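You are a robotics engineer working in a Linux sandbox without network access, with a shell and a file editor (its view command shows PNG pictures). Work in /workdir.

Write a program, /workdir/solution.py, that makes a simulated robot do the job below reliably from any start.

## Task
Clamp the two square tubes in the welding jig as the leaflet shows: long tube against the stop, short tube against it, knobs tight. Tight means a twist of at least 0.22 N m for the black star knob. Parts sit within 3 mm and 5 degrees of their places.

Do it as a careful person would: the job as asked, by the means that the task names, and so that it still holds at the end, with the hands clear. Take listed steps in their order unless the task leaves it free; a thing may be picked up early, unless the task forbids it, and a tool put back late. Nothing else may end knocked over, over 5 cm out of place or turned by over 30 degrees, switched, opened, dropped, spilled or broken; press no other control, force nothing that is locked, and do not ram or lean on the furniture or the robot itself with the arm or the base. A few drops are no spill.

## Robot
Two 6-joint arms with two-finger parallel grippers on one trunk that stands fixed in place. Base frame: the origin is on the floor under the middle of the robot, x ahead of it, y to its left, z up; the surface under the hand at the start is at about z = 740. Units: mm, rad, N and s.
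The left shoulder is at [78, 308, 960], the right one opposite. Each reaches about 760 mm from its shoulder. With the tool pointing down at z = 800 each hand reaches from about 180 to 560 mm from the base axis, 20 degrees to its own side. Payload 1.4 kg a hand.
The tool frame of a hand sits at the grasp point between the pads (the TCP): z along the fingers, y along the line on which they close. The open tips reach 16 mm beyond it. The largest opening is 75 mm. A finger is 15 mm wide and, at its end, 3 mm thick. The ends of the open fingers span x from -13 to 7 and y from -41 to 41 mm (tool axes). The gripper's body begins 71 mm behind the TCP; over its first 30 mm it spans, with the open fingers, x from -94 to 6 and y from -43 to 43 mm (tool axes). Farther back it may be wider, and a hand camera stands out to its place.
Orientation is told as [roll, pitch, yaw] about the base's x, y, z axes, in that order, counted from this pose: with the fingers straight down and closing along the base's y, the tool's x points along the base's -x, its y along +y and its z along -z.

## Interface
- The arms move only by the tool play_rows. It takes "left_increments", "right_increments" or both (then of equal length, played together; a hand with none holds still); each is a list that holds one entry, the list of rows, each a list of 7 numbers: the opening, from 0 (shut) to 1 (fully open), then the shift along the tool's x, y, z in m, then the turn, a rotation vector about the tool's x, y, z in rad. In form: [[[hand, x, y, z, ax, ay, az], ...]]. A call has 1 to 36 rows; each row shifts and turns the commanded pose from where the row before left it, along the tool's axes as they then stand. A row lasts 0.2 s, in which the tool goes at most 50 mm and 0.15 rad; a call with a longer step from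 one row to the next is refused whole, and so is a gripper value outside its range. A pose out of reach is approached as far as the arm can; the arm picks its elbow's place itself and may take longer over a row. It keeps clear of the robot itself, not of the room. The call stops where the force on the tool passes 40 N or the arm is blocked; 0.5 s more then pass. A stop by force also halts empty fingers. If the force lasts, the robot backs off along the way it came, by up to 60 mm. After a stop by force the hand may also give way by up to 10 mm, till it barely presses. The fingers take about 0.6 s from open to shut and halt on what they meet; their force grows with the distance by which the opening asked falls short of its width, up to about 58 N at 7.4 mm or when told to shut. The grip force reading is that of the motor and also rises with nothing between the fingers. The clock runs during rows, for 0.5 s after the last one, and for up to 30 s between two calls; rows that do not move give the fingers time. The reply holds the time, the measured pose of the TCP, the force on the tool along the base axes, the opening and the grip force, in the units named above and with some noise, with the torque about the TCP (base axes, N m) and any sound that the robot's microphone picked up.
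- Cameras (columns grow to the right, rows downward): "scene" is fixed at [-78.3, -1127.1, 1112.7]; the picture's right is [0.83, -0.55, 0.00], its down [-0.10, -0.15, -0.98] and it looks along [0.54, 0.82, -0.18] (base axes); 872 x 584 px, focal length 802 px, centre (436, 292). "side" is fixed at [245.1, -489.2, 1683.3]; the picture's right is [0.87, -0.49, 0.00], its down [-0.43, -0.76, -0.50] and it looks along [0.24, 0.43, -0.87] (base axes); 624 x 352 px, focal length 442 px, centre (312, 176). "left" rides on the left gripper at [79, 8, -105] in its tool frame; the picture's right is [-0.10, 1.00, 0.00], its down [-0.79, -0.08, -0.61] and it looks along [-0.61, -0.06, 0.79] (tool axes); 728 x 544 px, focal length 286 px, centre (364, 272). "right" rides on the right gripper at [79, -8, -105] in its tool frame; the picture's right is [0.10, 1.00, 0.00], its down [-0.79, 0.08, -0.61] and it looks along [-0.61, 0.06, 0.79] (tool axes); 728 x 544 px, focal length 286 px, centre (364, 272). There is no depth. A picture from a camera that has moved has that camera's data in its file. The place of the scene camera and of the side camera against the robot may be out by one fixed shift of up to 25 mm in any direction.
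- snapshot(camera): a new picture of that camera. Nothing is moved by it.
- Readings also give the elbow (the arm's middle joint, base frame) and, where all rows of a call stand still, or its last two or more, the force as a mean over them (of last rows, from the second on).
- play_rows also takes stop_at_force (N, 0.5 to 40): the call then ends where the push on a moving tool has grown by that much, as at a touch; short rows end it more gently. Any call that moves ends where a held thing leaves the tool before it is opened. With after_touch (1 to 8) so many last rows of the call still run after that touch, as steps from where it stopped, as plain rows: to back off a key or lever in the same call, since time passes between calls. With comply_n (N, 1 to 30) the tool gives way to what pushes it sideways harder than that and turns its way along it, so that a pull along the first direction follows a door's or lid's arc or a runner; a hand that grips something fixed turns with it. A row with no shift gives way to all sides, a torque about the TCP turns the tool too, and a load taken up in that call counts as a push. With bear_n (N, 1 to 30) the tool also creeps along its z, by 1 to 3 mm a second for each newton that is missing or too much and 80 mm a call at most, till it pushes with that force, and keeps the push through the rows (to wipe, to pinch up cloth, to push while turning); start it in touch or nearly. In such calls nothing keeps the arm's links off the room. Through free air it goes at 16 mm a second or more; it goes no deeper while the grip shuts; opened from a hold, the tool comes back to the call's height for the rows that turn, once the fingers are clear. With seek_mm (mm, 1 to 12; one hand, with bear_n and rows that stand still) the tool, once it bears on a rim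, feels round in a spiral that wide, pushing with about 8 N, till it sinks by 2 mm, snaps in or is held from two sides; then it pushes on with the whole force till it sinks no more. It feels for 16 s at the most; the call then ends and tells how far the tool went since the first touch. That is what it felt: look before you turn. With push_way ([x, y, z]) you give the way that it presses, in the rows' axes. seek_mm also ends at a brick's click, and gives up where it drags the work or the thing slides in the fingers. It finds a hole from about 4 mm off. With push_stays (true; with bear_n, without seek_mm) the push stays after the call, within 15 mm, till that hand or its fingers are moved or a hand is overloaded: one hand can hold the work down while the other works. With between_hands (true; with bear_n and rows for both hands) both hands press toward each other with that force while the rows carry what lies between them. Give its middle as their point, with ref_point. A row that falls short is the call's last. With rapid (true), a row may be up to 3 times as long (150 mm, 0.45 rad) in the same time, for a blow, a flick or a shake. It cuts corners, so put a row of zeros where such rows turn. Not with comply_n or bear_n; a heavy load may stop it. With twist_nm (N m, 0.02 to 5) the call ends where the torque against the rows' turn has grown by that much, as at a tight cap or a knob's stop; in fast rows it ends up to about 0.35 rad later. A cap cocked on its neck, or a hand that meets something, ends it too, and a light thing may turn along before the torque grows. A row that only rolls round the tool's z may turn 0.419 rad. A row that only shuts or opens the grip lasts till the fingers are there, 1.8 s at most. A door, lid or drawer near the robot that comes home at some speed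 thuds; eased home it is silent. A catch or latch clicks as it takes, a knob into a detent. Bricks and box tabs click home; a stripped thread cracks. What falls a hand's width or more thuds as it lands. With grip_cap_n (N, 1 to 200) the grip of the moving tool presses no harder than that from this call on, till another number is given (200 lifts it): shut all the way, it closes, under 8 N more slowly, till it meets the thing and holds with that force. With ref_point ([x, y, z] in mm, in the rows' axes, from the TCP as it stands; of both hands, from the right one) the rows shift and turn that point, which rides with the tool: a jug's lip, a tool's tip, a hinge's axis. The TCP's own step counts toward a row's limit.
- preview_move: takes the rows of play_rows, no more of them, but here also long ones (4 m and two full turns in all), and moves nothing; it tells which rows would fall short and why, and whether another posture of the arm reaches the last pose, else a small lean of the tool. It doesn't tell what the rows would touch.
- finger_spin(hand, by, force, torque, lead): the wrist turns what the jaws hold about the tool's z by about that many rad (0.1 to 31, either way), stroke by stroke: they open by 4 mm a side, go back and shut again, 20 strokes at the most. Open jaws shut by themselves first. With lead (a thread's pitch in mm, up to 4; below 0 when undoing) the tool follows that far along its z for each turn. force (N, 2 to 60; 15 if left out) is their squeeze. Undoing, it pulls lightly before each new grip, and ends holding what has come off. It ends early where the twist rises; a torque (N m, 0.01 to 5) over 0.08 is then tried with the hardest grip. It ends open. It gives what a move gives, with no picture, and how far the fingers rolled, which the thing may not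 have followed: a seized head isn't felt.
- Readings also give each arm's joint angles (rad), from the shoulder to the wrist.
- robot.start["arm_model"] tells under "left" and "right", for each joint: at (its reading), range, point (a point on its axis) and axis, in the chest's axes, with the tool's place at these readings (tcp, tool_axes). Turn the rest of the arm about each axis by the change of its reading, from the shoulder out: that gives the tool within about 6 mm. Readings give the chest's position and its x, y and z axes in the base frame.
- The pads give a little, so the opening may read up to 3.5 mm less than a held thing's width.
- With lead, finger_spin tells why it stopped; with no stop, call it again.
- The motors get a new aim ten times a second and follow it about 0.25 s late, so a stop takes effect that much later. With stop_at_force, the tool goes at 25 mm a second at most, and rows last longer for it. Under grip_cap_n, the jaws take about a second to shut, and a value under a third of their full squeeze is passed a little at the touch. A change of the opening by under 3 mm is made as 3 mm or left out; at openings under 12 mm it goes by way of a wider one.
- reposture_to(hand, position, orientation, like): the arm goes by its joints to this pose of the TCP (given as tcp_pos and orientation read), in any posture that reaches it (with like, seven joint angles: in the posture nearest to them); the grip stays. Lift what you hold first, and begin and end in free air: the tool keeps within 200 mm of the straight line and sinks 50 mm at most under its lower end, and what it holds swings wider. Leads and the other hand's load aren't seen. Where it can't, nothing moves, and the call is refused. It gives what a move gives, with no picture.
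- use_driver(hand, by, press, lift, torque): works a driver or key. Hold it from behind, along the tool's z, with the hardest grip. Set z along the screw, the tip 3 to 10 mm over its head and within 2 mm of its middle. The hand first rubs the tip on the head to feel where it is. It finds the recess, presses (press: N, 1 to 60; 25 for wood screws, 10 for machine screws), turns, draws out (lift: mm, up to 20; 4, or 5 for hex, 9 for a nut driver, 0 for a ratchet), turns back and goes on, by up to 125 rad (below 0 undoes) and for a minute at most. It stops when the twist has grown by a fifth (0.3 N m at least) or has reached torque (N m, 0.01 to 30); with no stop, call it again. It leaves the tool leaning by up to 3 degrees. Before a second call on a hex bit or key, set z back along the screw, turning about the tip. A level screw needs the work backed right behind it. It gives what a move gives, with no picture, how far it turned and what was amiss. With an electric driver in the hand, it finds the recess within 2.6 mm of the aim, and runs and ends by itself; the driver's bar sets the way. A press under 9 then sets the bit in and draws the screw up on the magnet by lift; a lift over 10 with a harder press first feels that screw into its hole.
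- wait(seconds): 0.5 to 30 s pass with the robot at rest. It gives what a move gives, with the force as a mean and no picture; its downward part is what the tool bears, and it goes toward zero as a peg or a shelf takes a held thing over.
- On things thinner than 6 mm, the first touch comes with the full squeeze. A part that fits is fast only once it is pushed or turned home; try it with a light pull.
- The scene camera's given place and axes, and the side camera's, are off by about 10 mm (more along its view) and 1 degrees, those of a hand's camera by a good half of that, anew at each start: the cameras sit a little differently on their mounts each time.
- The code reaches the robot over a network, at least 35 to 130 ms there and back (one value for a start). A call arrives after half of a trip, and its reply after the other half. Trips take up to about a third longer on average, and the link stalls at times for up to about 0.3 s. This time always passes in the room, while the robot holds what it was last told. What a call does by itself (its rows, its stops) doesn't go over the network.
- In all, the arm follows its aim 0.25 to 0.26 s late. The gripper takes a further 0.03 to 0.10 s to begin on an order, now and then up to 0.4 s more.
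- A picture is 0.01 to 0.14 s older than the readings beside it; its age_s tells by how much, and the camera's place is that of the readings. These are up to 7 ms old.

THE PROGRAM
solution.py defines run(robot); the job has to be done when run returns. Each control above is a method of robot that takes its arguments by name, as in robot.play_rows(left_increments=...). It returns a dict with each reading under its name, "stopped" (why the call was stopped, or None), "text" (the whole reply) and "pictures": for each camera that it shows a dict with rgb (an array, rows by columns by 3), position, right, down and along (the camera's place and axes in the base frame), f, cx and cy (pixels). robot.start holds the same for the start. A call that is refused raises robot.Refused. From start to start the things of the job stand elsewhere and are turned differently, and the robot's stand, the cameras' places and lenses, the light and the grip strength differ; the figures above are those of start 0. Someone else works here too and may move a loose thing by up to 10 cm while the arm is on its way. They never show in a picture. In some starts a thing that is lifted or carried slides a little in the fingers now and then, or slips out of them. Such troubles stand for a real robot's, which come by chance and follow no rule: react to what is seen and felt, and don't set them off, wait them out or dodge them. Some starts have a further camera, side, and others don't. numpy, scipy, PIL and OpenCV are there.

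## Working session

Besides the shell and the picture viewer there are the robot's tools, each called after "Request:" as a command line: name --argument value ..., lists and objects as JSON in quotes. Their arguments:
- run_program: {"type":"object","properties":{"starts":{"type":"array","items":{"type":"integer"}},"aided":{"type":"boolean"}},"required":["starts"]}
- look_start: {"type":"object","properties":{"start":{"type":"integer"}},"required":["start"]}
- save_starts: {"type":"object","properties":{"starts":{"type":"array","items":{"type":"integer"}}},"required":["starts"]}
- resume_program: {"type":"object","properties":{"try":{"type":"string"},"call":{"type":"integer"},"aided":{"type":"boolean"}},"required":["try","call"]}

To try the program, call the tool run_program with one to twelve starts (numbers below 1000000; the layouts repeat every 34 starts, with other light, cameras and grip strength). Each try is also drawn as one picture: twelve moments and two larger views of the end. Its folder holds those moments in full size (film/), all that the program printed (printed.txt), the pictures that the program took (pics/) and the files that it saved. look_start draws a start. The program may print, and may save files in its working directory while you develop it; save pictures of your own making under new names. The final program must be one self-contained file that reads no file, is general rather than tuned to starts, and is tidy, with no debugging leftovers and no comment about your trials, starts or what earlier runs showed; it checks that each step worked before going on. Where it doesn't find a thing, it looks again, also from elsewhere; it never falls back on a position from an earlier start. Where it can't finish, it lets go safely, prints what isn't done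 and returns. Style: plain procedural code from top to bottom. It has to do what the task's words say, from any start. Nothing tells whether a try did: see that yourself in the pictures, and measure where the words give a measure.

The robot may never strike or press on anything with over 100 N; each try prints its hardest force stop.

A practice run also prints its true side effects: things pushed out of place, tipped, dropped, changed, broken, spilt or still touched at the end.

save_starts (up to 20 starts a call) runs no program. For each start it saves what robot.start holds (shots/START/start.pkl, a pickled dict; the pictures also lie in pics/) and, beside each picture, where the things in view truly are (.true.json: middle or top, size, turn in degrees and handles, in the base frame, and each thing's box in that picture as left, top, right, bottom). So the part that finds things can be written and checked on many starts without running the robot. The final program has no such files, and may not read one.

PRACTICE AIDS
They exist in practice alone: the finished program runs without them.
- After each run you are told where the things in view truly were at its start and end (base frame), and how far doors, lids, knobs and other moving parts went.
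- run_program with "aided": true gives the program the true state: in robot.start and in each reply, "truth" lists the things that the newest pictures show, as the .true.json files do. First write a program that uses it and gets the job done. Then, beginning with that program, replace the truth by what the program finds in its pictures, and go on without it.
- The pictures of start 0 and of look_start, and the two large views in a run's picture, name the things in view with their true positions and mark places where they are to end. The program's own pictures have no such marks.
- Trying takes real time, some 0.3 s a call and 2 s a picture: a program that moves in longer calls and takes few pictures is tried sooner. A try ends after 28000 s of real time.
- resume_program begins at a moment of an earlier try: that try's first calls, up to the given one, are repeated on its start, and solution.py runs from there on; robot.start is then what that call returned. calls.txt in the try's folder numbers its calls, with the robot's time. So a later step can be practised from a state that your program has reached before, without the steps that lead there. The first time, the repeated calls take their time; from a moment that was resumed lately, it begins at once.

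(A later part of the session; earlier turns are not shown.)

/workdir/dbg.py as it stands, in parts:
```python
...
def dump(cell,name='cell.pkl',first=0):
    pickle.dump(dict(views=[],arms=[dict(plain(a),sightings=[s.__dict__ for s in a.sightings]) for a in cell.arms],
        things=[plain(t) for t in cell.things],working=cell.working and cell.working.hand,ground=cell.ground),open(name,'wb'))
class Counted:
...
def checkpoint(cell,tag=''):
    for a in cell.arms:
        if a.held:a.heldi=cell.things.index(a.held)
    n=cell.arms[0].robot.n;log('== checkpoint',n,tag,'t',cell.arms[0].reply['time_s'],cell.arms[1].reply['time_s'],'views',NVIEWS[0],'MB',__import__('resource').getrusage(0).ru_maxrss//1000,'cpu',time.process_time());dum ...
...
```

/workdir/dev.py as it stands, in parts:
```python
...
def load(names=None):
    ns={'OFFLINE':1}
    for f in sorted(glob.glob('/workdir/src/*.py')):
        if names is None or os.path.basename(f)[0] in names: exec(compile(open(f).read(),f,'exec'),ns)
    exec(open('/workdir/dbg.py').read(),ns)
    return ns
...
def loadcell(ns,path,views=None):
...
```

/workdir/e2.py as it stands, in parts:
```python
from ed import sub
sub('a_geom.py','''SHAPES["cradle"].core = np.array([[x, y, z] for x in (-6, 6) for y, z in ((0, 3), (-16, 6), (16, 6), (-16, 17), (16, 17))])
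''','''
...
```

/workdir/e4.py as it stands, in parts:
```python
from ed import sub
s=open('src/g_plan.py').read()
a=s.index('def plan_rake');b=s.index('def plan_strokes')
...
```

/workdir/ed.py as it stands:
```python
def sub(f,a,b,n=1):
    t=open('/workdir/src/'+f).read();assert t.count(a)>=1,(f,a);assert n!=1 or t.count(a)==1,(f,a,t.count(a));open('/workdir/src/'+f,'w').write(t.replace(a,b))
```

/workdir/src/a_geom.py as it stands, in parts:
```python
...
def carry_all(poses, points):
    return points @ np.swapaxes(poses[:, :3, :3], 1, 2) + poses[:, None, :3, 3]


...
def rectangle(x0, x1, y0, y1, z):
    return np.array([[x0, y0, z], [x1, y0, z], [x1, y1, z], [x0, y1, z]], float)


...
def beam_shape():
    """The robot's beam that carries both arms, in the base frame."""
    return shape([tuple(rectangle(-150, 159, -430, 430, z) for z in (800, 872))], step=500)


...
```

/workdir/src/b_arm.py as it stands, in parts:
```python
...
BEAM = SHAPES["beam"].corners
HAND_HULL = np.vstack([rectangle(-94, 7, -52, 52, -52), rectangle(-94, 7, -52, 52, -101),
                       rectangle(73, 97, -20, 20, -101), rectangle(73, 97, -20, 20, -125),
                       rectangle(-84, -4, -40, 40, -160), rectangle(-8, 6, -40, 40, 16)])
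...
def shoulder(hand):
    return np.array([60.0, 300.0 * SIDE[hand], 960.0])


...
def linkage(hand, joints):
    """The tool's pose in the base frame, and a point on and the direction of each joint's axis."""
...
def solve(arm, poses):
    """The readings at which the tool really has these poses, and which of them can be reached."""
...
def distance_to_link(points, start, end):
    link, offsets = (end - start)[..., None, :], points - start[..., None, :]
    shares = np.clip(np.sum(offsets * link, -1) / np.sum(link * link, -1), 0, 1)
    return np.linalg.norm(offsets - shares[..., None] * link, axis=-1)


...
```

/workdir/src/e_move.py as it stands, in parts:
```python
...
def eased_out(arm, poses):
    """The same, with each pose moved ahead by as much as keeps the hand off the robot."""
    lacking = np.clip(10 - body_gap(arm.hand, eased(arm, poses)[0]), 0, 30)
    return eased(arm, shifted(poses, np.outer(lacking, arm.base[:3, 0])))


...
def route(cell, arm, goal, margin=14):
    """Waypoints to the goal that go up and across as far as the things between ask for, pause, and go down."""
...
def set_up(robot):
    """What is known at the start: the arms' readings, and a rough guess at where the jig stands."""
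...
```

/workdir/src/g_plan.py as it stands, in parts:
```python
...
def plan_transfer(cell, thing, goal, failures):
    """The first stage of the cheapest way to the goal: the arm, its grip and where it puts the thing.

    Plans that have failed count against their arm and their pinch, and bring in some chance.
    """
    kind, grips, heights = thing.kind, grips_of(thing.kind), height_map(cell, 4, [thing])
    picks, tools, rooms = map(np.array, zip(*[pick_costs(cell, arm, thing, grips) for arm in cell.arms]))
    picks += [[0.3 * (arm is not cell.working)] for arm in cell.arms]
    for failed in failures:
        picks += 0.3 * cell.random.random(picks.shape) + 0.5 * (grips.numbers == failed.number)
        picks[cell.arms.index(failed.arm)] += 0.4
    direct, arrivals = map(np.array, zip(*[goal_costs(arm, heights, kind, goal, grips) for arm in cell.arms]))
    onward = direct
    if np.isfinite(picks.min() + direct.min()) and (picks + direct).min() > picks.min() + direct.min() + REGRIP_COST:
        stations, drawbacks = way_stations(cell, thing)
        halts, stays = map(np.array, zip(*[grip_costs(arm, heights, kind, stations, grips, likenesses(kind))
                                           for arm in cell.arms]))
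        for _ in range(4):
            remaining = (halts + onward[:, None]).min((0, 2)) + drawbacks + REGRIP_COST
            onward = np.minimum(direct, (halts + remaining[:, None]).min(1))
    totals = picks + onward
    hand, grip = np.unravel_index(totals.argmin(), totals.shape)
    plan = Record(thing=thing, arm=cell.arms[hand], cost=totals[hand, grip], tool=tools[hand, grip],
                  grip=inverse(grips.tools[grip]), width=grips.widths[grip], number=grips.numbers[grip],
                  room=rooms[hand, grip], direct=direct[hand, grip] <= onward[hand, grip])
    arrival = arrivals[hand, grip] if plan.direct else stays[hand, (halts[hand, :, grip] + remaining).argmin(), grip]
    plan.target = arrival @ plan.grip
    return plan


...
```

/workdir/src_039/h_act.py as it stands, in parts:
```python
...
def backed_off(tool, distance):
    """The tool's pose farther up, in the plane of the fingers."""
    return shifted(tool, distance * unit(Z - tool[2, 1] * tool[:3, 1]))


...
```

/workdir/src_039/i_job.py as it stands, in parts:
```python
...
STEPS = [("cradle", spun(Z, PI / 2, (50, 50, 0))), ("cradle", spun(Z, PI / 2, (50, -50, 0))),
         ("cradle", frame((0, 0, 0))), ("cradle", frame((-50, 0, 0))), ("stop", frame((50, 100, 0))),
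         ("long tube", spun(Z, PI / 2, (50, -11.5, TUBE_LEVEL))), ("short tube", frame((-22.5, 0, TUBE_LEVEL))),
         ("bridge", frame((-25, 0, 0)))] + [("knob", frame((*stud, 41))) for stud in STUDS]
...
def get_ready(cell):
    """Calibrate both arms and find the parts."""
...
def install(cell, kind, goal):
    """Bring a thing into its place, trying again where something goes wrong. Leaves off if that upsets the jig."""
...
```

```bash
cd /workdir && cat > t64.py <<'EOF'
from dev import *
ns=load();globals().update(ns)
c=loadcell(ns,'runs/039_start132/state398.pkl')
def parts(hand,joints):
    tool, pivots, _ = linkage(hand, joints)
    points, foot = carry_all(tool, HAND_HULL), shoulder("left")
    beam = np.linalg.norm(points - np.clip(points, BEAM.min(0), BEAM.max(0)), axis=-1) - 8
    feet = distance_to_link(np.abs(points), foot - 90 * Z, foot) - 75
    up=distance_to_link(points, pivots[:, 1], pivots[:, 2]) - 65
    return beam.min(),points[0,beam.argmin()],feet.min(),points[0,feet.argmin()],up.min(),points[0,up.argmin()],'wrist',pivots[0,3],pivots[0,4],'tcp',tool[0,:3,3]
t=[t for t in c.things if t.kind=='knob' and not t.placed][0]
q=plan_transfer(c,t,STEPS[9][1],[]);arm=q.arm;print(q.cost,q.tool)
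for tool in (q.tool,backed_off(q.tool,30),backed_off(q.tool,50)):
    j=solve(arm,tool[None])[0];print(j,parts('right',j))
j=eased_out(arm,backed_off(q.tool,50)[None])[0];print(j,parts('right',j))
for n in (402,405,408,411,414):
    d=pickle.load(open('runs/039_start132/state%d.pkl'%n,'rb'));j=d['arms'][1]['joints'][None];print(n,j,parts('right',j))
arm.joints=d['arms'][1]['joints'];g=eased_out(arm,backed_off(q.tool,50)[None])[0][0]
for w in route(c,arm,g):print(w,parts('right',w[None]))
EOF
python3 t64.py | cut -c1-300
```

```text
11.942875579884419 [[   0.59    0.67    0.45 -155.98]
 [   0.53   -0.75    0.4  -482.54]
 [   0.6     0.     -0.8    -6.49]
 [   0.      0.      0.      1.  ]]
[[-1.09  0.53  2.56  0.11  0.59 -1.25]] (np.float64(9.388925709880581), array([ 161.6 , -442.12,  884.19]), np.float64(95.81966240094633), array([ 187.97, -409.08,  839.92]), np.float64(107.06933271280181), array([ 161.6 , -442.12,  884.19]), 'wrist', array([ 164.44, -501.27,  946.33]), array([ 162.
[[-1.09  0.38  2.56  0.25  0.59 -1.26]] (np.float64(21.104424302210987), array([ 188.1 , -408.53,  870.03]), np.float64(92.89761334820187), array([ 188.1 , -408.53,  870.03]), np.float64(95.49935423369234), array([ 161.73, -441.58,  914.29]), 'wrist', array([ 164.54, -500.65,  976.42]), array([ 162.
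[[-1.09  0.29  2.55  0.35  0.6  -1.26]] (np.float64(18.176349339917216), array([ 154.14, -455.53,  794.2 ]), np.float64(92.72265857994793), array([ 188.19, -408.15,  890.11]), np.float64(90.22700097155698), array([ 161.82, -441.2 ,  934.36]), 'wrist', array([ 164.6 , -500.22,  996.49]), array([ 162.
[[-1.09  0.29  2.55  0.35  0.6  -1.26]] (np.float64(18.176349339917216), array([ 154.14, -455.53,  794.2 ]), np.float64(92.72265857994793), array([ 188.19, -408.15,  890.11]), np.float64(90.22700097155698), array([ 161.82, -441.2 ,  934.36]), 'wrist', array([ 164.6 , -500.22,  996.49]), array([ 162.
402 [[-1.08  0.06  2.48  0.65  0.59 -1.27]] (np.float64(15.102317542235312), array([ 153.86, -453.1 ,  853.57]), np.float64(91.80599746970333), array([ 188.95, -405.81,  949.13]), np.float64(83.9430097276834), array([ 188.95, -405.81,  949.13]), 'wrist', array([ 164.83, -497.19, 1055.87]), array([ 1
405 [[-1.08  0.07  2.48  0.65  0.59 -1.26]] (np.float64(15.879740084218156), array([ 154.25, -453.88,  852.84]), np.float64(91.98413278759435), array([ 188.54, -406.59,  948.7 ]), np.float64(84.11648501817743), array([ 188.54, -406.59,  948.7 ]), 'wrist', array([ 165.51, -498.94, 1055.  ]), array([ 
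408 [[-1.08  0.07  2.48  0.64  0.59 -1.27]] (np.float64(16.42316349477295), array([ 153.99, -454.42,  850.96]), np.float64(92.07967779650096), array([ 188.56, -406.71,  946.51]), np.float64(84.39706034428701), array([ 188.56, -406.71,  946.51]), 'wrist', array([ 164.95, -498.31, 1053.37]), array([ 1
411 [[-1.08  0.08  2.48  0.63  0.6  -1.26]] (np.float64(16.79291386036863), array([ 155.44, -454.79,  849.69]), np.float64(93.21878581184617), array([ 189.3 , -407.6 ,  945.75]), np.float64(85.58732668605089), array([ 189.3 , -407.6 ,  945.75]), 'wrist', array([ 165.71, -499.65, 1051.9 ]), array([ 1
414 [[-1.09  0.07  2.48  0.64  0.6  -1.26]] (np.float64(15.380646362868049), array([ 154.12, -453.38,  850.43]), np.float64(91.44409473055032), array([ 187.85, -406.58,  946.73]), np.float64(83.76440850142961), array([ 187.85, -406.58,  946.73]), 'wrist', array([ 164.2 , -499.  , 1052.49]), array([ 
[-1.09  0.07  2.48  0.64  0.6  -1.26] (np.float64(15.380646362868049), array([ 154.12, -453.38,  850.43]), np.float64(91.44409473055032), array([ 187.85, -406.58,  946.73]), np.float64(83.76440850142961), array([ 187.85, -406.58,  946.73]), 'wrist', array([ 164.2 , -499.  , 1052.49]), array([ 162.36
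[-1.09  0.01  2.45  0.74  0.6  -1.26] (np.float64(14.999507631374627), array([ 154.23, -453.  ,  870.49]), np.float64(91.42034648594895), array([ 187.94, -406.21,  966.8 ]), np.float64(82.95170088965759), array([ 187.94, -406.21,  966.8 ]), 'wrist', array([ 164.27, -498.58, 1072.56]), array([ 162.45
[-1.09 -0.04  2.4   0.84  0.6  -1.26] (np.float64(21.250018704793014), array([ 154.34, -452.61,  890.55]), np.float64(93.27272324061553), array([ 188.04, -405.83,  986.87]), np.float64(83.80214654977627), array([ 188.04, -405.83,  986.87]), 'wrist', array([ 164.34, -498.15, 1092.62]), array([ 162.54
[-1.09 -0.04  2.4   0.84  0.6  -1.26] (np.float64(21.250018704793014), array([ 154.34, -452.61,  890.55]), np.float64(93.27272324061553), array([ 188.04, -405.83,  986.87]), np.float64(83.80214654977627), array([ 188.04, -405.83,  986.87]), 'wrist', array([ 164.34, -498.15, 1092.62]), array([ 162.54
[-1.08 -0.13  2.28  1.03  0.6  -1.27] (np.float64(58.67092726760828), array([ 154.91, -452.87,  934.63]), np.float64(104.93375981352679), array([ 154.91, -452.87,  934.63]), np.float64(90.55914376148374), array([ 188.88, -405.55, 1030.59]), 'wrist', array([ 165.09, -497.27, 1136.92]), array([ 163.51
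[-1.08 -0.13  2.28  1.03  0.6  -1.27] (np.float64(58.67092726760828), array([ 154.91, -452.87,  934.63]), np.float64(104.93375981352679), array([ 154.91, -452.87,  934.63]), np.float64(90.55914376148374), array([ 188.88, -405.55, 1030.59]), 'wrist', array([ 165.09, -497.27, 1136.92]), array([ 163.51
[-1.08 -0.13  2.28  1.03  0.6  -1.27] (np.float64(58.67092726760828), array([ 154.91, -452.87,  934.63]), np.float64(104.93375981352679), array([ 154.91, -452.87,  934.63]), np.float64(90.55914376148374), array([ 188.88, -405.55, 1030.59]), 'wrist', array([ 165.09, -497.27, 1136.92]), array([ 163.51
[-1.08 -0.1   2.34  0.94  0.6  -1.27] (np.float64(40.52366507483534), array([ 154.81, -453.26,  914.59]), np.float64(99.25134012253127), array([ 188.79, -405.93, 1010.54]), np.float64(87.28340291401915), array([ 188.79, -405.93, 1010.54]), 'wrist', array([ 165.03, -497.71, 1116.88]), array([ 163.42,
[-1.08 -0.05  2.39  0.85  0.6  -1.27] (np.float64(24.667284235113), array([ 154.7 , -453.65,  894.54]), np.float64(94.69360171262701), array([ 188.7 , -406.32,  990.49]), np.float64(84.93180157010744), array([ 188.7 , -406.32,  990.49]), 'wrist', array([ 164.97, -498.14, 1096.83]), array([ 163.34, -
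[-1.08 -0.    2.44  0.76  0.6  -1.26] (np.float64(16.161207175840044), array([ 154.6 , -454.03,  874.48]), np.float64(92.42630696519882), array([ 188.6 , -406.7 ,  970.42]), np.float64(83.82517571191835), array([ 188.6 , -406.7 ,  970.42]), 'wrist', array([ 164.9 , -498.57, 1076.77]), array([ 163.25
[-1.09  0.06  2.47  0.66  0.6  -1.26] (np.float64(16.415261208714412), array([ 154.49, -454.42,  854.42]), np.float64(92.26600986497473), array([ 188.51, -407.07,  950.35]), np.float64(84.28507187697534), array([ 188.51, -407.07,  950.35]), 'wrist', array([ 164.84, -498.99, 1056.71]), array([ 163.16
[-1.09  0.13  2.51  0.56  0.6  -1.26] (np.float64(16.79177597287469), array([ 154.37, -454.79,  834.35]), np.float64(92.42468688185176), array([ 188.41, -407.44,  930.27]), np.float64(85.7747645647093), array([ 162.02, -440.49,  974.51]), 'wrist', array([ 164.76, -499.41, 1036.64]), array([ 163.06, 
[-1.09  0.21  2.53  0.45  0.6  -1.26] (np.float64(17.162237340143292), array([ 154.26, -455.16,  814.28]), np.float64(92.57690701443786), array([ 188.3 , -407.8 ,  910.19]), np.float64(87.01812177203536), array([ 161.92, -440.85,  954.44]), 'wrist', array([ 164.68, -499.82, 1016.56]), array([ 162.96
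[-1.09  0.29  2.55  0.35  0.6  -1.26] (np.float64(18.176349339917216), array([ 154.14, -455.53,  794.2 ]), np.float64(92.72265857994793), array([ 188.19, -408.15,  890.11]), np.float64(90.22700097155698), array([ 161.82, -441.2 ,  934.36]), 'wrist', array([ 164.6 , -500.22,  996.49]), array([ 162.86
```

```bash
cd /workdir && python3 - <<'EOF'
from ed import sub
sub('a_geom.py','rectangle(-150, 159, -430, 430, z)','rectangle(-150, 159, -445, 445, z)')
sub('g_plan.py','''        picks += 0.3 * cell.random.random(picks.shape) + 0.5 * (grips.numbers == failed.number)
''','''        same = np.linalg.norm((tools - failed.tool) * [30, 30, 30, 1], axis=(2, 3)) < 15
        picks += 0.3 * cell.random.random(picks.shape) + 0.5 * (grips.numbers == failed.number) + 1.5 * same
''')
sub('g_plan.py','Plans that have failed count against their arm and their pinch, and bring in some chance.','Plans that have failed count against their arm, their pinch and their pose, and bring in some chance.')
EOF
python3 t64.py | head -8 | cut -c1-200
cat > x10.py <<'EOF'
def run(robot):
    robot=Counted(robot);cell=set_up(robot)
    try:
        get_ready(cell);checkpoint(cell,'ready')
        install(cell,*STEPS[4]);checkpoint(cell,'step')
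    except Trouble as t:print('TROUBLE',t)
    finally:dump(cell)
EOF
python3 build.py x10.py; nproc; free -g | head -2; df -h /workdir | tail -1
```

```text
12.450748878455506 [[  -0.56   -0.67    0.49 -157.7 ]
 [  -0.5     0.75    0.44 -484.08]
 [  -0.66   -0.     -0.75   -8.37]
 [   0.      0.      0.      1.  ]]
[[-0.82  0.25  2.64  0.1   0.69  1.55]] (np.float64(5.766233225083781), array([ 163.59, -448.7 ,  884.44]), np.float64(102.23271508686662), array([ 204.7 , -402.35,  935.05]), np.float64(94.0218140473
[[-0.82  0.11  2.61  0.27  0.69  1.55]] (np.float64(14.960089677610085), array([ 181.96, -424.94,  861.  ]), np.float64(99.82672870565258), array([ 181.96, -424.94,  861.  ]), np.float64(90.9387355364
[[-0.81  0.03  2.58  0.38  0.69  1.54]] (np.float64(16.707843248294157), array([ 181.98, -424.58,  881.08]), np.float64(99.3524615930894), array([ 181.98, -424.58,  881.08]), np.float64(91.45206983627
[[-0.81  0.03  2.58  0.38  0.69  1.54]] (np.float64(16.707843248294157), array([ 181.98, -424.58,  881.08]), np.float64(99.3524615930894), array([ 181.98, -424.58,  881.08]), np.float64(91.45206983627
2185 lines
2
               total        used        free      shared  buff/cache   available
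Mem:               3           0           2           0           0           3
/dev/vda        252G  8.3G   73G  11% /Exception ignored on flushing sys.stdout:
BrokenPipeError: [Errno 32] Broken pipe
```

```bash
cd /workdir && python3 - <<'EOF'
import glob
seen={}
for p in sorted(glob.glob('runs/03[1689]_start*')):seen[int(p.split('start')[1])%34]=p
open('all34.txt','w').write(' '.join(seen[k] for k in sorted(seen)))
EOF
(time xargs -n 17 -P 2 sh -c 'OMP_NUM_THREADS=1 python3 t15.py "$@" > t15_$$.out' _ < all34.txt) 2>&1 | tail -3; cat t15_*.out | cut -c1-170; rm t15_*.out
```

```text
real	2m36.741s
user	4m25.490s
sys	0m3.436s
runs/039_start136
  long tube  3.3s [19.5] right VIA w 25 tilt -48 lean 17 slope 0 [ 175.83 -306.3   -13.34]
  short tube 0.4s [4.26] right direct w 25 tilt -24 lean -6 slope 1 [  19.08 -300.53    4.38]
runs/039_start137
  long tube  0.4s [4.27] right direct w 25 tilt 18 lean -0 slope 0 [  81.04 -316.82    5.04]
runs/031_start104
  long tube  3.1s [11.1] right VIA w 25 tilt -48 lean -4 slope 2 [  79.32 -295.26    4.44]
  short tube 0.3s [4.7] right direct w 25 tilt -54 lean 2 slope 2 [  13.73 -295.37    4.29]
runs/031_start105
  knob       3.4s [8.49] right VIA w 35.4 tilt 18 lean 11 slope 90 [-187.07 -227.32   -9.32]
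runs/031_start106
  long tube  0.3s [4.4] right direct w 25 tilt -45 lean 14 slope 16 [ 119.87 -315.84    1.95]
runs/031_start107
  stop       10.3s [10.65] left VIA w 23.0 tilt -42 lean -0 slope 90 [138.79 298.54 -14.51]
  long tube  3.1s [11.84] right direct w 25 tilt -41 lean -1 slope 12 [ 142.66 -274.52   -2.01]
runs/031_start108
  stop       10.5s [10.47] left VIA w 23.0 tilt -43 lean -0 slope 89 [138.89 312.82 -14.51]
  long tube  0.2s [4.92] right direct w 25 tilt -35 lean -3 slope 8 [ 142.77 -308.     -0.84]
runs/031_start109
  long tube  0.5s [6.4] right direct w 25 tilt -24 lean 5 slope 2 [  91.08 -287.39    4.67]
  knob       3.4s [7.71] right VIA w 35.4 tilt 3 lean -10 slope 89 [-194.6  -278.22   -9.54]
runs/036_start110
  cradle     1.9s [6.52] left VIA w 38 tilt 32 lean -0 slope 0 [-182.91  312.    -10.45]
runs/036_start111
runs/036_start112
  cradle     0.1s [4.18] left direct w 38 tilt -36 lean -0 slope 0 [-202.66  311.59   -9.96]
  stop       13.6s [8.96] left VIA w 23.0 tilt -18 lean 1 slope 90 [140.77 299.39 -14.47]
runs/036_start113
  long tube  3.3s [9.82] right direct w 25 tilt -54 lean -3 slope 1 [  76.23 -304.56    4.99]
runs/036_start114
  long tube  3.6s [10.81] right VIA w 25 tilt -30 lean -7 slope 0 [  86.98 -284.48    3.41]
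runs/036_start115
runs/038_start150
  long tube  2.9s [10.53] right VIA w 25 tilt 12 lean 7 slope 1 [  46.36 -287.8     2.99]
  knob       2.9s [8.15] right VIA w 35.4 tilt -5 lean 11 slope 90 [-221.34 -370.07   -9.34]
runs/038_start151
  long tube  3.3s [10.31] right VIA w 25 tilt -30 lean -8 slope 1 [  84.02 -296.74    4.83]
  short tube 4.2s [5.13] right direct w 25 tilt -42 lean -1 slope 1 [  17.11 -297.15    4.55]
runs/036_start118
runs/036_start119
runs/038_start120
runs/038_start121
  long tube  3.3s [10.22] right VIA w 25 tilt -30 lean -6 slope 1 [  80.54 -296.86    3.77]
runs/038_start122
runs/038_start123
  knob       3.3s [7.39] left VIA w 35.4 tilt 10 lean -4 slope 66 [-174.34 -264.13  -16.95]
runs/038_start124
runs/038_start125
  cradle     1.5s [7.55] left VIA w 22 tilt -48 lean 0 slope 0 [222.41 300.1  -10.6 ]
  stop       12.2s [10.04] left VIA w 23.0 tilt -30 lean -2 slope 90 [141.14 280.48 -14.51]
  long tube  0.4s [4.14] right direct w 25 tilt -35 lean 3 slope 8 [ 141.08 -240.03   -0.9 ]
runs/038_start126
  knob       3.4s [13.07] right VIA w 35.4 tilt 34 lean 0 slope 178 [-230.42 -253.43    2.4 ]
runs/038_start127
runs/039_start128
runs/039_start129
runs/039_start130
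  stop       0.9s [5.42] left direct w 23.0 tilt -60 lean 0 slope 1 [251.22 258.23 -10.45]
  long tube  0.3s [5.07] right direct w 25 tilt -47 lean 6 slope 9 [ 134.74 -287.5    -1.  ]
runs/039_start131
  long tube  0.4s [4.88] right direct w 25 tilt -48 lean 1 slope 1 [  82.   -281.65    3.55]
runs/039_start132
  knob       3.4s [11.84] right VIA w 35.4 tilt 30 lean -2 slope 177 [-149.5  -476.72    2.71]
runs/039_start133
  knob       3.5s [8.28] right VIA w 35.4 tilt 21 lean -5 slope 87 [-192.61 -346.65  -10.45]
runs/039_start134
runs/039_start135
```

Request:
run_program --starts '[28,62,96,130,164,198]'

```text
start 28: the program ran to its end; ended at 244 s after 130 calls; force stops 0; side effects: none; picture: runs/042_start28/film.png
truly, at the start (base frame, mm): fixture plate middle [540.0, 30.0, 781.0], turned -90.0 degrees; blue tube cradle middle [438.0, 436.0, 760.0], turned 89.0 degrees; blue tube cradle middle [440.0, 250.0, 762.0], turned -90.0 degrees; blue tube cradle middle [520.0, 330.0, 762.0], turned -90.0 degrees; blue tube cradle middle [520.0, 250.0, 762.0], turned -90.0 degrees; orange end stop middle [792.0, 288.0, 765.0], turned 2.0 degrees; long square tube middle [673.0, -258.0, 765.0], turned 43.0 degrees; short square tube middle [546.0, -261.0, 770.0], turned -90.0 degrees; red clamp bridge middle [481.0, -260.0, 778.0], turned -90.0 degrees; black star knob middle [378.0, -178.0, 772.0], turned -117.0 degrees; black star knob middle [390.0, -356.0, 772.0], turned 38.0 degrees; tube board middle [501.0, -260.0, 749.0], turned -90.0 degrees; locator rack middle [520.0, 290.0, 749.0], turned -90.0 degrees
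truly, at the end (base frame, mm): fixture plate middle [540.0, 30.0, 781.0], turned -90.0 degrees; blue tube cradle middle [438.0, 436.0, 760.0], turned 89.0 degrees; blue tube cradle middle [440.0, 250.0, 762.0], turned -90.0 degrees; blue tube cradle middle [520.0, 330.0, 762.0], turned -90.0 degrees; blue tube cradle middle [520.0, 250.0, 762.0], turned -90.0 degrees; orange end stop middle [590.0, 130.0, 775.0], turned -12.0 degrees; long square tube middle [673.0, -258.0, 765.0], turned 43.0 degrees; short square tube middle [546.0, -261.0, 770.0], turned -90.0 degrees; red clamp bridge middle [481.0, -260.0, 778.0], turned -90.0 degrees; black star knob middle [378.0, -178.0, 772.0], turned -117.0 degrees; black star knob middle [390.0, -356.0, 772.0], turned 38.0 degrees; locator rack middle [520.0, 290.0, 749.0], turned -90.0 degrees; leaflet middle [905.0, 21.0, 873.0], turned -82.0 degrees; tube board middle [501.0, -260.0, 749.0], turned -90.0 degrees

start 62: the program ran to its end; ended at 242 s after 131 calls; force stops 0; side effects: none; picture: runs/042_start62/film.png
truly, at the start (base frame, mm): fixture plate middle [540.0, 30.0, 781.0], turned -90.0 degrees; blue tube cradle middle [438.0, 436.0, 760.0], turned 89.0 degrees; blue tube cradle middle [440.0, 250.0, 762.0], turned -90.0 degrees; blue tube cradle middle [520.0, 330.0, 762.0], turned -90.0 degrees; blue tube cradle middle [520.0, 250.0, 762.0], turned -90.0 degrees; orange end stop middle [792.0, 288.0, 765.0], turned 2.0 degrees; long square tube middle [673.0, -258.0, 765.0], turned 43.0 degrees; short square tube middle [546.0, -261.0, 770.0], turned -90.0 degrees; red clamp bridge middle [481.0, -260.0, 778.0], turned -90.0 degrees; black star knob middle [378.0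, -178.0, 772.0], turned -117.0 degrees; black star knob middle [390.0, -356.0, 772.0], turned 38.0 degrees; tube board middle [501.0, -260.0, 749.0], turned -90.0 degrees; locator rack middle [520.0, 290.0, 749.0], turned -90.0 degrees
truly, at the end (base frame, mm): fixture plate middle [540.0, 30.0, 781.0], turned -90.0 degrees; blue tube cradle middle [438.0, 436.0, 760.0], turned 89.0 degrees; blue tube cradle middle [440.0, 250.0, 762.0], turned -90.0 degrees; blue tube cradle middle [520.0, 330.0, 762.0], turned -90.0 degrees; blue tube cradle middle [520.0, 250.0, 762.0], turned -90.0 degrees; orange end stop middle [590.0, 130.0, 775.0], turned -6.0 degrees; long square tube middle [673.0, -258.0, 765.0], turned 43.0 degrees; short square tube middle [546.0, -261.0, 770.0], turned -90.0 degrees; red clamp bridge middle [481.0, -260.0, 778.0], turned -90.0 degrees; black star knob middle [378.0, -178.0, 772.0], turned -117.0 degrees; black star knob middle [390.0, -356.0, 772.0], turned 38.0 degrees; locator rack middle [520.0, 290.0, 749.0], turned -90.0 degrees; leaflet middle [905.0, 21.0, 873.0], turned -82.0 degrees; tube board middle [501.0, -260.0, 749.0], turned -90.0 degrees

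start 96: the program ran to its end; ended at 234 s after 128 calls; force stops 0; side effects: none; picture: runs/042_start96/film.png
truly, at the start (base frame, mm): fixture plate middle [540.0, 30.0, 781.0], turned -90.0 degrees; blue tube cradle middle [438.0, 436.0, 760.0], turned 89.0 degrees; blue tube cradle middle [440.0, 250.0, 762.0], turned -90.0 degrees; blue tube cradle middle [520.0, 330.0, 762.0], turned -90.0 degrees; blue tube cradle middle [520.0, 250.0, 762.0], turned -90.0 degrees; orange end stop middle [792.0, 288.0, 765.0], turned 2.0 degrees; long square tube middle [673.0, -258.0, 765.0], turned 43.0 degrees; short square tube middle [546.0, -261.0, 770.0], turned -90.0 degrees; red clamp bridge middle [481.0, -260.0, 778.0], turned -90.0 degrees; black star knob middle [378.0, -179.0, 772.0], turned -117.0 degrees; black star knob middle [390.0, -356.0, 772.0], turned 38.0 degrees; locator rack middle [520.0, 290.0, 749.0], turned -90.0 degrees; tube board middle [501.0, -261.0, 749.0], turned -90.0 degrees
truly, at the end (base frame, mm): fixture plate middle [540.0, 30.0, 781.0], turned -90.0 degrees; blue tube cradle middle [438.0, 436.0, 760.0], turned 89.0 degrees; blue tube cradle middle [440.0, 250.0, 762.0], turned -90.0 degrees; blue tube cradle middle [520.0, 330.0, 762.0], turned -90.0 degrees; blue tube cradle middle [520.0, 250.0, 762.0], turned -90.0 degrees; orange end stop middle [590.0, 130.0, 775.0], turned -8.0 degrees; long square tube middle [673.0, -258.0, 765.0], turned 43.0 degrees; short square tube middle [546.0, -261.0, 770.0], turned -90.0 degrees; red clamp bridge middle [481.0, -260.0, 778.0], turned -90.0 degrees; black star knob middle [378.0, -179.0, 772.0], turned -117.0 degrees; black star knob middle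 [390.0, -356.0, 772.0], turned 38.0 degrees; locator rack middle [520.0, 290.0, 749.0], turned -90.0 degrees; leaflet middle [905.0, 20.0, 873.0], turned -82.0 degrees; tube board middle [501.0, -261.0, 749.0], turned -90.0 degrees

start 130: the program ran to its end; ended at 242 s after 129 calls; force stops 0; side effects: none; picture: runs/042_start130/film.png
truly, at the start (base frame, mm): fixture plate middle [540.0, 30.0, 781.0], turned -90.0 degrees; blue tube cradle middle [438.0, 436.0, 760.0], turned 89.0 degrees; blue tube cradle middle [440.0, 250.0, 762.0], turned -90.0 degrees; blue tube cradle middle [520.0, 330.0, 762.0], turned -90.0 degrees; blue tube cradle middle [520.0, 250.0, 762.0], turned -90.0 degrees; orange end stop middle [792.0, 288.0, 765.0], turned 2.0 degrees; long square tube middle [673.0, -258.0, 765.0], turned 43.0 degrees; short square tube middle [546.0, -261.0, 770.0], turned -90.0 degrees; red clamp bridge middle [481.0, -260.0, 778.0], turned -90.0 degrees; black star knob middle [378.0, -179.0, 772.0], turned -117.0 degrees; black star knob middle [390.0, -356.0, 772.0], turned 38.0 degrees; locator rack middle [520.0, 290.0, 749.0], turned -90.0 degrees; tube board middle [501.0, -261.0, 749.0], turned -90.0 degrees
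truly, at the end (base frame, mm): fixture plate middle [540.0, 30.0, 781.0], turned -90.0 degrees; blue tube cradle middle [438.0, 436.0, 760.0], turned 89.0 degrees; blue tube cradle middle [440.0, 250.0, 762.0], turned -90.0 degrees; blue tube cradle middle [520.0, 330.0, 762.0], turned -90.0 degrees; blue tube cradle middle [520.0, 250.0, 762.0], turned -90.0 degrees; orange end stop middle [590.0, 130.0, 775.0], turned -11.0 degrees; long square tube middle [673.0, -258.0, 765.0], turned 43.0 degrees; short square tube middle [546.0, -261.0, 770.0], turned -90.0 degrees; red clamp bridge middle [481.0, -260.0, 778.0], turned -90.0 degrees; black star knob middle [378.0, -179.0, 772.0], turned -117.0 degrees; black star knob middle [390.0, -356.0, 772.0], turned 38.0 degrees; locator rack middle [520.0, 290.0, 749.0], turned -90.0 degrees; leaflet middle [905.0, 20.0, 873.0], turned -82.0 degrees; tube board middle [501.0, -261.0, 749.0], turned -90.0 degrees

start 164: the program ran to its end; ended at 231 s after 126 calls; force stops 0; side effects: none; picture: runs/042_start164/film.png
truly, at the start (base frame, mm): fixture plate middle [540.0, 30.0, 781.0], turned -90.0 degrees; blue tube cradle middle [438.0, 436.0, 760.0], turned 89.0 degrees; blue tube cradle middle [440.0, 250.0, 762.0], turned -90.0 degrees; blue tube cradle middle [520.0, 330.0, 762.0], turned -90.0 degrees; blue tube cradle middle [520.0, 250.0, 762.0], turned -90.0 degrees; orange end stop middle [792.0, 288.0, 765.0], turned 2.0 degrees; long square tube middle [673.0, -258.0, 765.0], turned 43.0 degrees; short square tube middle [546.0, -261.0, 770.0], turned -90.0 degrees; red clamp bridge middle [481.0, -260.0, 778.0], turned -90.0 degrees; black star knob middle [378.0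, -179.0, 772.0], turned -117.0 degrees; black star knob middle [390.0, -356.0, 772.0], turned 38.0 degrees; locator rack middle [520.0, 290.0, 749.0], turned -90.0 degrees; tube board middle [501.0, -261.0, 749.0], turned -90.0 degrees
truly, at the end (base frame, mm): fixture plate middle [540.0, 30.0, 781.0], turned -90.0 degrees; blue tube cradle middle [438.0, 436.0, 760.0], turned 89.0 degrees; blue tube cradle middle [440.0, 250.0, 762.0], turned -90.0 degrees; blue tube cradle middle [520.0, 330.0, 762.0], turned -90.0 degrees; blue tube cradle middle [520.0, 250.0, 762.0], turned -90.0 degrees; orange end stop middle [590.0, 130.0, 775.0], turned -10.0 degrees; long square tube middle [673.0, -258.0, 765.0], turned 43.0 degrees; short square tube middle [546.0, -261.0, 770.0], turned -90.0 degrees; red clamp bridge middle [481.0, -260.0, 778.0], turned -90.0 degrees; black star knob middle [378.0, -179.0, 772.0], turned -117.0 degrees; black star knob middle [390.0, -356.0, 772.0], turned 38.0 degrees; locator rack middle [520.0, 290.0, 749.0], turned -90.0 degrees; leaflet middle [905.0, 20.0, 873.0], turned -82.0 degrees; tube board middle [501.0, -261.0, 749.0], turned -90.0 degrees

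start 198: the program ran to its end; ended at 232 s after 131 calls; force stops 0; side effects: none; picture: runs/042_start198/film.png
truly, at the start (base frame, mm): fixture plate middle [540.0, 30.0, 781.0], turned -90.0 degrees; blue tube cradle middle [438.0, 436.0, 760.0], turned 89.0 degrees; blue tube cradle middle [440.0, 250.0, 762.0], turned -90.0 degrees; blue tube cradle middle [520.0, 330.0, 762.0], turned -90.0 degrees; blue tube cradle middle [520.0, 250.0, 762.0], turned -90.0 degrees; orange end stop middle [792.0, 288.0, 765.0], turned 2.0 degrees; long square tube middle [673.0, -258.0, 765.0], turned 43.0 degrees; short square tube middle [546.0, -261.0, 770.0], turned -90.0 degrees; red clamp bridge middle [481.0, -260.0, 778.0], turned -90.0 degrees; black star knob middle [378.0, -179.0, 772.0], turned -117.0 degrees; black star knob middle [390.0, -356.0, 772.0], turned 38.0 degrees; locator rack middle [520.0, 290.0, 749.0], turned -90.0 degrees; tube board middle [501.0, -261.0, 749.0], turned -90.0 degrees
truly, at the end (base frame, mm): fixture plate middle [540.0, 30.0, 781.0], turned -90.0 degrees; blue tube cradle middle [438.0, 436.0, 760.0], turned 89.0 degrees; blue tube cradle middle [440.0, 250.0, 762.0], turned -90.0 degrees; blue tube cradle middle [520.0, 330.0, 762.0], turned -90.0 degrees; blue tube cradle middle [520.0, 250.0, 762.0], turned -90.0 degrees; orange end stop middle [591.0, 130.0, 775.0], turned -12.0 degrees; long square tube middle [673.0, -258.0, 765.0], turned 43.0 degrees; short square tube middle [546.0, -261.0, 770.0], turned -90.0 degrees; red clamp bridge middle [481.0, -260.0, 778.0], turned -90.0 degrees; black star knob middle [378.0, -179.0, 772.0], turned -117.0 degrees; black star knob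 middle [390.0, -356.0, 772.0], turned 38.0 degrees; locator rack middle [520.0, 290.0, 749.0], turned -90.0 degrees; leaflet middle [905.0, 20.0, 873.0], turned -82.0 degrees; tube board middle [501.0, -261.0, 749.0], turned -90.0 degrees
```

```bash
cd /workdir && for d in runs/042_*; do echo $d; sed -n '/^stop left/,$p' $d/log.txt | grep -v "stage\|plate" | head -7 | cut -c1-200; done
```

```text
runs/042_start130
stop left 5.29 direct 23.0 no 2 tilt [-60.58   0.54] [251.71 258.15 -10.38] 0.8
  refit stop 0.86 117 [ 0.73 -0.62 -0.31 -0.16 -0.13 -0.27]
  at grip [-0.63 -1.48  0.59  0.08  0.11 -0.1 ] [ 0.7 -0.3  1.1] slant 0.0
  closed [ 0.06 -1.19  1.26 -0.1  -0.01 -0.05] 21.8 [-0.8  0.3  0.6] 60.1
  in hand None 0.93 93 [ 0.24  0.09  0.72 -0.19  0.62  0.74] width 21.8
  seen at inf [-5.31  5.77 21.27  1.54  1.62  0.01]
    over [0. 0. 0.] [-1.3   1.68 18.7   0.21  0.36  0.12]
runs/042_start164
stop left 5.06 direct 23.0 no 2 tilt [-60.43   0.34] [251.78 257.59 -10.69] 0.55
  refit stop 0.88 103 [-0.84 -2.03 -1.04 -0.22  0.3  -0.07]
  at grip [-0.7   0.42 -1.02 -0.02 -0.02 -0.08] [-0.2 -0.3 -0.1] slant 0.0
  closed [-0.68  0.13 -1.09  0.07  0.37  0.06] 21.8 [-1.   1.2  1.2] 60.5
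  in hand None 0.92 89 [ 0.02 -0.05  1.06 -0.05 -0.09  0.3 ] width 21.8
  seen at inf [-3.4   3.04 18.8   0.9   0.94 -0.09]
    over [0. 0. 0.] [ 0.51 -0.96 22.   -0.02 -0.45 -0.03]
runs/042_start198
stop left 5.39 direct 23.0 no 2 tilt [-60.56   0.39] [251.01 257.65  -9.93] 0.69
  refit stop 0.81 117 [ 1.21 -0.53  0.34 -0.03  0.47  0.11]
  at grip [-0.28  0.72 -1.25  0.03  0.31 -0.02] [ 1.4 -0.9 -0.3] slant 0.0
  closed [-1.74  1.32 -0.89  0.09  0.68  0.07] 21.8 [-0.7  0.1 -0.3] 59.9
  in hand None 0.88 90 [ 0.64  0.19  0.63 -0.18  0.97  0.45] width 21.8
  seen at inf [-3.66  2.56 20.27  1.39  1.41 -0.06]
    over [0. 0. 0.] [-0.71  0.49 19.57  0.21  0.11  0.03]
runs/042_start28
stop left 5.6 direct 23.0 no 2 tilt [-60.73   0.68] [250.94 257.02  -9.89] 1.01
  refit stop 0.78 117 [ 1.1  -0.6  -0.15 -0.45  0.33  0.5 ]
  at grip [ 0.59  0.17 -0.68  0.07  0.18  0.21] [ 1.4  0.1 -1.3] slant 0.0
  closed [ 0.78  0.47 -0.59  0.18  0.09  0.23] 21.8 [ 2.1 -0.5  0.5] 59.9
  in hand None 0.87 93 [-0.08  0.06  0.99  0.   -0.45  0.09] width 21.7
  seen at inf [-4.02  3.8  23.94  0.46  0.76 -0.14]
    over [0. 0. 0.] [-0.14  1.28 19.08  0.2   0.14 -0.  ]
runs/042_start62
stop left 7.91 direct 23.0 no 2 tilt [-59.95   4.21] [252.07 258.21 -10.48] 0.22
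  refit stop 0.83 116 [-0.34 -0.55 -0.66 -0.13 -0.36 -0.36]
  at grip [ 0.28 -1.07  0.88  0.02 -0.   -0.11] [ 0.4 -0.7  0. ] slant 8.0
  closed [ 0.24 -1.77  0.78 -0.09  0.01 -0.43] 21.8 [-0.2  0.9  1.2] 59.7
  in hand None 0.88 90 [ 0.2   0.06  0.99  0.23  0.74 -0.89] width 21.8
  seen at inf [-4.29  1.44 19.86 -0.09  1.93  0.46]
    over [0. 0. 0.] [-0.98  1.89 19.44  0.3   0.28  0.06]
runs/042_start96
stop left 7.59 direct 23.0 no 2 tilt [-59.61   4.23] [252.   258.19 -10.61] 0.44
  refit stop 0.87 117 [ 1.44  0.46 -0.31 -0.18 -0.55 -0.61]
  at grip [-0.96  1.03 -1.54  0.03  0.07  0.  ] [0.4 0.1 1.3] slant 8.0
  closed [-0.83  0.63 -1.66 -0.14 -0.09 -0.02] 21.9 [ 0.5 -0.6  1.7] 60.3
  in hand None 0.85 90 [ 0.49  0.21  1.32  0.01  0.81 -0.25] width 21.9
  seen at inf [-4.06  2.22 18.39  0.43  2.    0.26]
    over [0. 0. 0.] [ 2.04  0.92 22.1   0.03 -0.34  0.07]
```

```bash
cd /workdir && python3 lint.py; awk 'length>120 && !/#DBG/ {print FILENAME": "FNR}' src/*.py; python3 build.py final; grep -n "log(\|dump\|checkpoint\|keep(\|Counted\|open(\|pickle\|DBG\|truth" solution.py; sed -n 1,150p src/a_geom.py; cat src/c_fit.py
```

```text
unused top ['run']
attrs never read {'gauge'}
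2092 lines
635:    grey = np.log(flat.max(2) + 8)
1048:    slopes = np.array(np.gradient(cv2.GaussianBlur(np.log(colours[..., 1] + np.float32(12)), (0, 0), 1.2)))
1055:    logs = cv2.GaussianBlur(np.log(colours + np.float32(12)), (0, 0), 0.7)
1089:            contrast = np.log((colours + np.float32(12)) / (cv2.medianBlur(colours, 41) + np.float32(12)))
1219:            on, off = (np.log(sample(view.image, project(view, points)[0][None])[0] + 12) @ weights
"""Clamp two square tubes in the welding jig, in the order of the leaflet.

All poses are 4x4 matrices in millimetres in the jig's frame: the origin is the middle of
the plate's top, x points away from the yellow stripe and z up. Each arm calibrates itself
against the plate's hole pattern. Parts are found by fitting their edges in the pictures of
the hand cameras, and are regripped or passed on where one grip can't take them to their place.
"""
import contextlib
import functools
import itertools

import cv2
import numpy as np
from scipy.optimize import least_squares
from scipy.spatial import ConvexHull
from scipy.spatial.transform import Rotation

PI = np.pi
DEG = PI / 180
X, Y, Z = np.eye(3)
HANDS = ("left", "right")
BENCH = -26.0
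SLAB = 18.0
PIN = 16.0


class Record:
    """A bundle of named values."""

    def __init__(self, **fields):
        self.__dict__.update(fields)


class Trouble(Exception):
    """A step did not work out."""


# ---------------------------------------------------------------- geometry

def turn(axis, angle):
    return cv2.Rodrigues(np.asarray(axis, float) * angle)[0]


def frame(place=(0, 0, 0), axes=None):
    pose = np.eye(4)
    pose[:3, 3] = place
    if axes is not None:
        pose[:3, :3] = axes
    return pose


def spins(axis, angles):
    """A stack of turns about the x, y or z axis."""
    first, second = (axis + 1) % 3, (axis + 2) % 3
    axes = np.zeros(np.shape(angles) + (3, 3))
    axes[..., axis, axis] = 1
    axes[..., first, first] = axes[..., second, second] = np.cos(angles)
    axes[..., second, first] = np.sin(angles)
    axes[..., first, second] = -np.sin(angles)
    return axes


def frames(places, axes):
    poses = np.zeros(np.broadcast_shapes(np.shape(places)[:-1], np.shape(axes)[:-2]) + (4, 4))
    poses[..., :3, :3], poses[..., :3, 3], poses[..., 3, 3] = axes, places, 1
    return poses


def spun(axis, angle, place=(0, 0, 0)):
    return frame(place, turn(axis, angle))


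def inverse(pose):
    return frame(-pose[:3, :3].T @ pose[:3, 3], pose[:3, :3].T)


def carry(pose, points):
    return np.asarray(points, float) @ pose[:3, :3].T + pose[:3, 3]


def carry_all(poses, points):
    return points @ np.swapaxes(poses[:, :3, :3], 1, 2) + poses[:, None, :3, 3]


def unit(vectors):
    return vectors / np.maximum(np.linalg.norm(vectors, axis=-1, keepdims=True), 1e-9)


def size(vector):
    return float(np.linalg.norm(vector))


def rotation_vector(axes):
    return Rotation.from_matrix(axes).as_rotvec()


def shifted(poses, shifts):
    return frames(poses[..., :3, 3] + shifts, poses[..., :3, :3])


def nudged(pose, change, pivot):
    """The pose shifted by change[:3] and turned by change[3:] about the pivot."""
    axes = turn(change[3:], 1)
    return frame(pivot + change[:3] - axes @ pivot, axes) @ pose


def difference(pose, origin, pivot):
    """The change that takes origin to pose, for a pivot in their own frame."""
    return np.r_[carry(pose, pivot) - carry(origin, pivot),
                 rotation_vector(pose[:3, :3] @ origin[:3, :3].T)]


def slope(pose):
    return float(np.arccos(np.clip(pose[2, 2], -1, 1)))


def heading(pose):
    return float(np.arctan2(pose[1, 0], pose[0, 0]))


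# ---------------------------------------------------------------- shapes

def circle(radius, z, middle=(0, 0), count=28):
    angles = np.arange(count) * 2 * PI / count
    return np.c_[middle[0] + radius * np.cos(angles), middle[1] + radius * np.sin(angles),
                 np.full(count, float(z))]


def rectangle(x0, x1, y0, y1, z):
    return np.array([[x0, y0, z], [x1, y0, z], [x1, y1, z], [x0, y1, z]], float)


def edge_points(start, end, first, second, step):
    """Points along an edge: place, direction, and the normals of the two faces."""
    count = max(1, round(size(end - start) / step))
    places = start + np.outer((np.arange(count) + 0.5) / count, end - start)
    return np.c_[places, np.tile(np.r_[unit(end - start), first, second], (count, 1))]


def marking(outline, normal, step=2.5):
    ends = np.roll(outline, -1, 0)
    return np.vstack([edge_points(a, b, normal, normal, step) for a, b in zip(outline, ends)])


def loft_edges(low, high, step=2.5):
    """Edges of the body between two outlines that run anticlockwise about low -> high."""
    up = unit(high.mean(0) - low.mean(0))
    next_low, next_high = np.roll(low, -1, 0), np.roll(high, -1, 0)
    sides = unit(np.cross(next_low - low, high - low))
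    edges = []
# ---------------------------------------------------------------- fitting edges

def project(view, points):
    """Pixels and depths of points."""
    local = (points - view.camera[:3, 3]) @ view.camera[:3, :3]
    depth = np.maximum(local[..., 2], 1e-3)
    return local[..., :2] / depth[..., None] * view.focal + view.centre, depth


def sample(image, pixels):
    pixels = pixels.astype(np.float32)
    return cv2.remap(image, pixels[..., 0], pixels[..., 1], cv2.INTER_LINEAR,
                     borderMode=cv2.BORDER_REPLICATE).astype(np.float32)


def hidden(points, eye, solids, margin):
    """Which points the solids, grown by the margin, hide from the eye."""
    covered = np.zeros(len(points), bool)
    for body in solids:
        outside = points @ body.planes[:, :3].T + body.planes[:, 3] - margin
        rate = (eye - points) @ body.planes[:, :3].T
        crossing = -outside / np.where(np.abs(rate) < 1e-9, 1e-9, rate)
        enter = np.where(rate < 0, crossing, 0).max(1)
        leave = np.where(rate >= 0, crossing, 1).min(1)
        covered |= np.minimum(leave, 1) > np.maximum(enter, 0)
    return covered


def in_sight(view, points, others):
    """Which points lie in the picture, behind neither the hand nor other things."""
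    pixels, depth = project(view, points)
    height, width = view.clear.shape
    seen = (depth > 20) & np.all((pixels > 4) & (pixels < [width - 5, height - 5]), axis=1)
    columns, rows = np.clip(pixels.round(), 0, [width - 1, height - 1]).astype(int).T
    doubtful = seen & ~view.clear[rows, columns]
    if doubtful.any():
        into = inverse(view.tool)
        seen[doubtful] = ~hidden(carry(into, points[doubtful]), carry(into, view.camera[:3, 3]), view.hand, 1.5)
    for thing in [*others, *view.held, Record(kind="beam", pose=base_pose(view.arm, view.arm.flaws), halo=2)]:
        into, model = inverse(thing.pose), SHAPES[thing.kind]
        local, eye = carry(into, points[seen]), carry(into, view.camera[:3, 3])
        near = hidden(local, eye, model.bounds, thing.halo)
        if near.any():
            near[near] = hidden(local[near], eye, model.solids, thing.halo)
            seen[seen] = ~near
    return seen


def visible_edges(view, model, pose, others):
    eye = carry(inverse(pose), view.camera[:3, 3])
    sight = unit(eye - model.edges[:, :3])
    endwise, first, second = (np.sum(sight * model.edges[:, k:k + 3], axis=1) for k in (3, 6, 9))
    edges = model.edges[((first * second < 0) | (first > model.least_facing)) & (np.abs(endwise) < 0.98)]
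    edges = edges[~hidden(edges[:, :3], eye, model.solids, -0.2)]
    return edges[in_sight(view, carry(pose, edges[:, :3]), others)]


def find_edges(view, pixels, across, spread):
    """Along each line, the offset of the likeliest edge and how clear that edge is."""
    reach = int(np.ceil(2.5 * spread)) + 2
    offsets = np.arange(-reach, reach + 0.1, 0.5)
    lines = pixels[:, None] + offsets[:, None] * across[:, None]
    along = across[:, None, ::-1] * [1, -1]
    colours = sample(view.image, lines + 0.8 * along) + sample(view.image, lines - 0.8 * along)
    change = (colours[:, 3:] - colours[:, :-3]) / (colours[:, 3:] + colours[:, :-3] + 100).mean(2, keepdims=True) ** 0.5
    grey = change.mean(2)
    strength = np.sqrt(grey ** 2 + 2 * ((change - grey[..., None]) ** 2).sum(2))
    before, here, after = strength[:, :-2], strength[:, 1:-1], strength[:, 2:]
    places = offsets[2:-3] + 0.25 + 0.25 * (after - before) / np.maximum(2 * here - before - after, 1e-6)
    clarity = np.where((here >= before) & (here > after), here ** 2 / (here ** 2 + 0.4), 0)
    best = np.argmax(clarity * here ** 0.3 * np.exp(-0.5 * np.minimum((places / spread) ** 2, 50)), axis=1)
    rows = np.arange(len(pixels))
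    clarity = clarity[rows, best]
    return np.where(clarity > 0, places[rows, best], 0), clarity


def edge_equations(view, edges, pose, pivot, spread):
    """Offsets of the picture's edges from the model's, and their rates with a nudge."""
    points = carry(pose, edges[:, :3])
    pixels, depth = project(view, points)
    along = unit(project(view, points + 0.1 * edges[:, 3:6] @ pose[:3, :3].T)[0] - pixels)
    across = along[:, ::-1] * [1, -1]
    offsets, clarity = find_edges(view, pixels, across, spread)
    radial = np.sum(across * (pixels - view.centre), axis=1)
    pull = np.c_[across * view.focal, -radial] / depth[:, None] @ view.camera[:3, :3].T
    return np.c_[pull, np.cross(points - pivot, pull)], offsets, clarity


def leeway(shift, angle, axes=np.eye(3), lever=np.zeros(3)):
    """The weight of a guess that holds to so many mm and degrees along the axes, at a lever's end."""
    spreads = np.r_[np.broadcast_to(shift, 3), np.broadcast_to(angle, 3) * DEG]
    basis = np.kron(np.eye(2), axes)
    basis[3:, :3] = np.cross(lever, axes.T).T
    return basis @ np.diag(spreads ** -2.0) @ basis.T


def fit_pose(views, model, guess, prior, others=(), spreads=(4, 3, 2, 1.5, 1, 1), slack=0.8):
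    """Move the model from the guess onto the edges in the views, each of which may be off by the slack."""
    give = np.diag(np.repeat([slack, 0.15 * DEG * slack], 3) ** 2)
    fit = Record(pose=guess, score=0.0, count=0, weight=np.zeros((6, 6)))
    errors = {view: np.zeros(6) for view in views}
    for step, spread in enumerate(spreads):
        pivot = carry(fit.pose, model.middle)
        if step % 3 == 0:
            seen = {view: visible_edges(view, model, fit.pose, others) for view in views}
        found = {view: edge_equations(view, edges, nudged(fit.pose, errors[view], pivot), pivot, spread)
                 for view, edges in seen.items() if len(edges)}
        if not found:
            break
        drift = difference(fit.pose, guess, model.middle)
        moves = {view: np.zeros(6) for view in found}
        for _ in range(3):
            terms = {}
            for view, (rates, offsets, clarity) in found.items():
                trusted = rates.T * 0.3 * clarity / (1 + ((offsets - rates @ moves[view]) / spread) ** 2) ** 2
                soften = np.linalg.inv(np.eye(6) + trusted @ rates @ give)
                terms[view] = soften @ trusted @ rates, soften @ trusted @ (offsets + rates @ errors[view])
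            fit.weight, pull = map(sum, zip(*terms.values()))
            change = np.linalg.solve(fit.weight + prior, pull - prior @ drift)
            moves = {view: change + give @ (pull - weight @ change) - errors[view]
                     for view, (weight, pull) in terms.items()}
        marks = [clarity * np.exp(-0.5 * (offsets - rates @ moves[view]) ** 2)
                 for view, (rates, offsets, clarity) in found.items()]
        for view in found:
            errors[view] = errors[view] + moves[view] - change
        fit.pose = nudged(fit.pose, change, pivot)
        fit.score, fit.count = float(np.concatenate(marks).mean()), sum(map(len, marks))
    return fit


def merit(fit):
    """How well the pictures bear a fit out; one with few edges in sight counts for less."""
    return fit.score * fit.count / (fit.count + 20)


def is_fixed(fit, way, within=0.8):
    """Whether the pictures tell to within so many mm where the thing is along a way."""
    return way @ fit.weight[:3, :3] @ way > within ** -2


def best_of(fits):
    return max(fits, key=merit)
```

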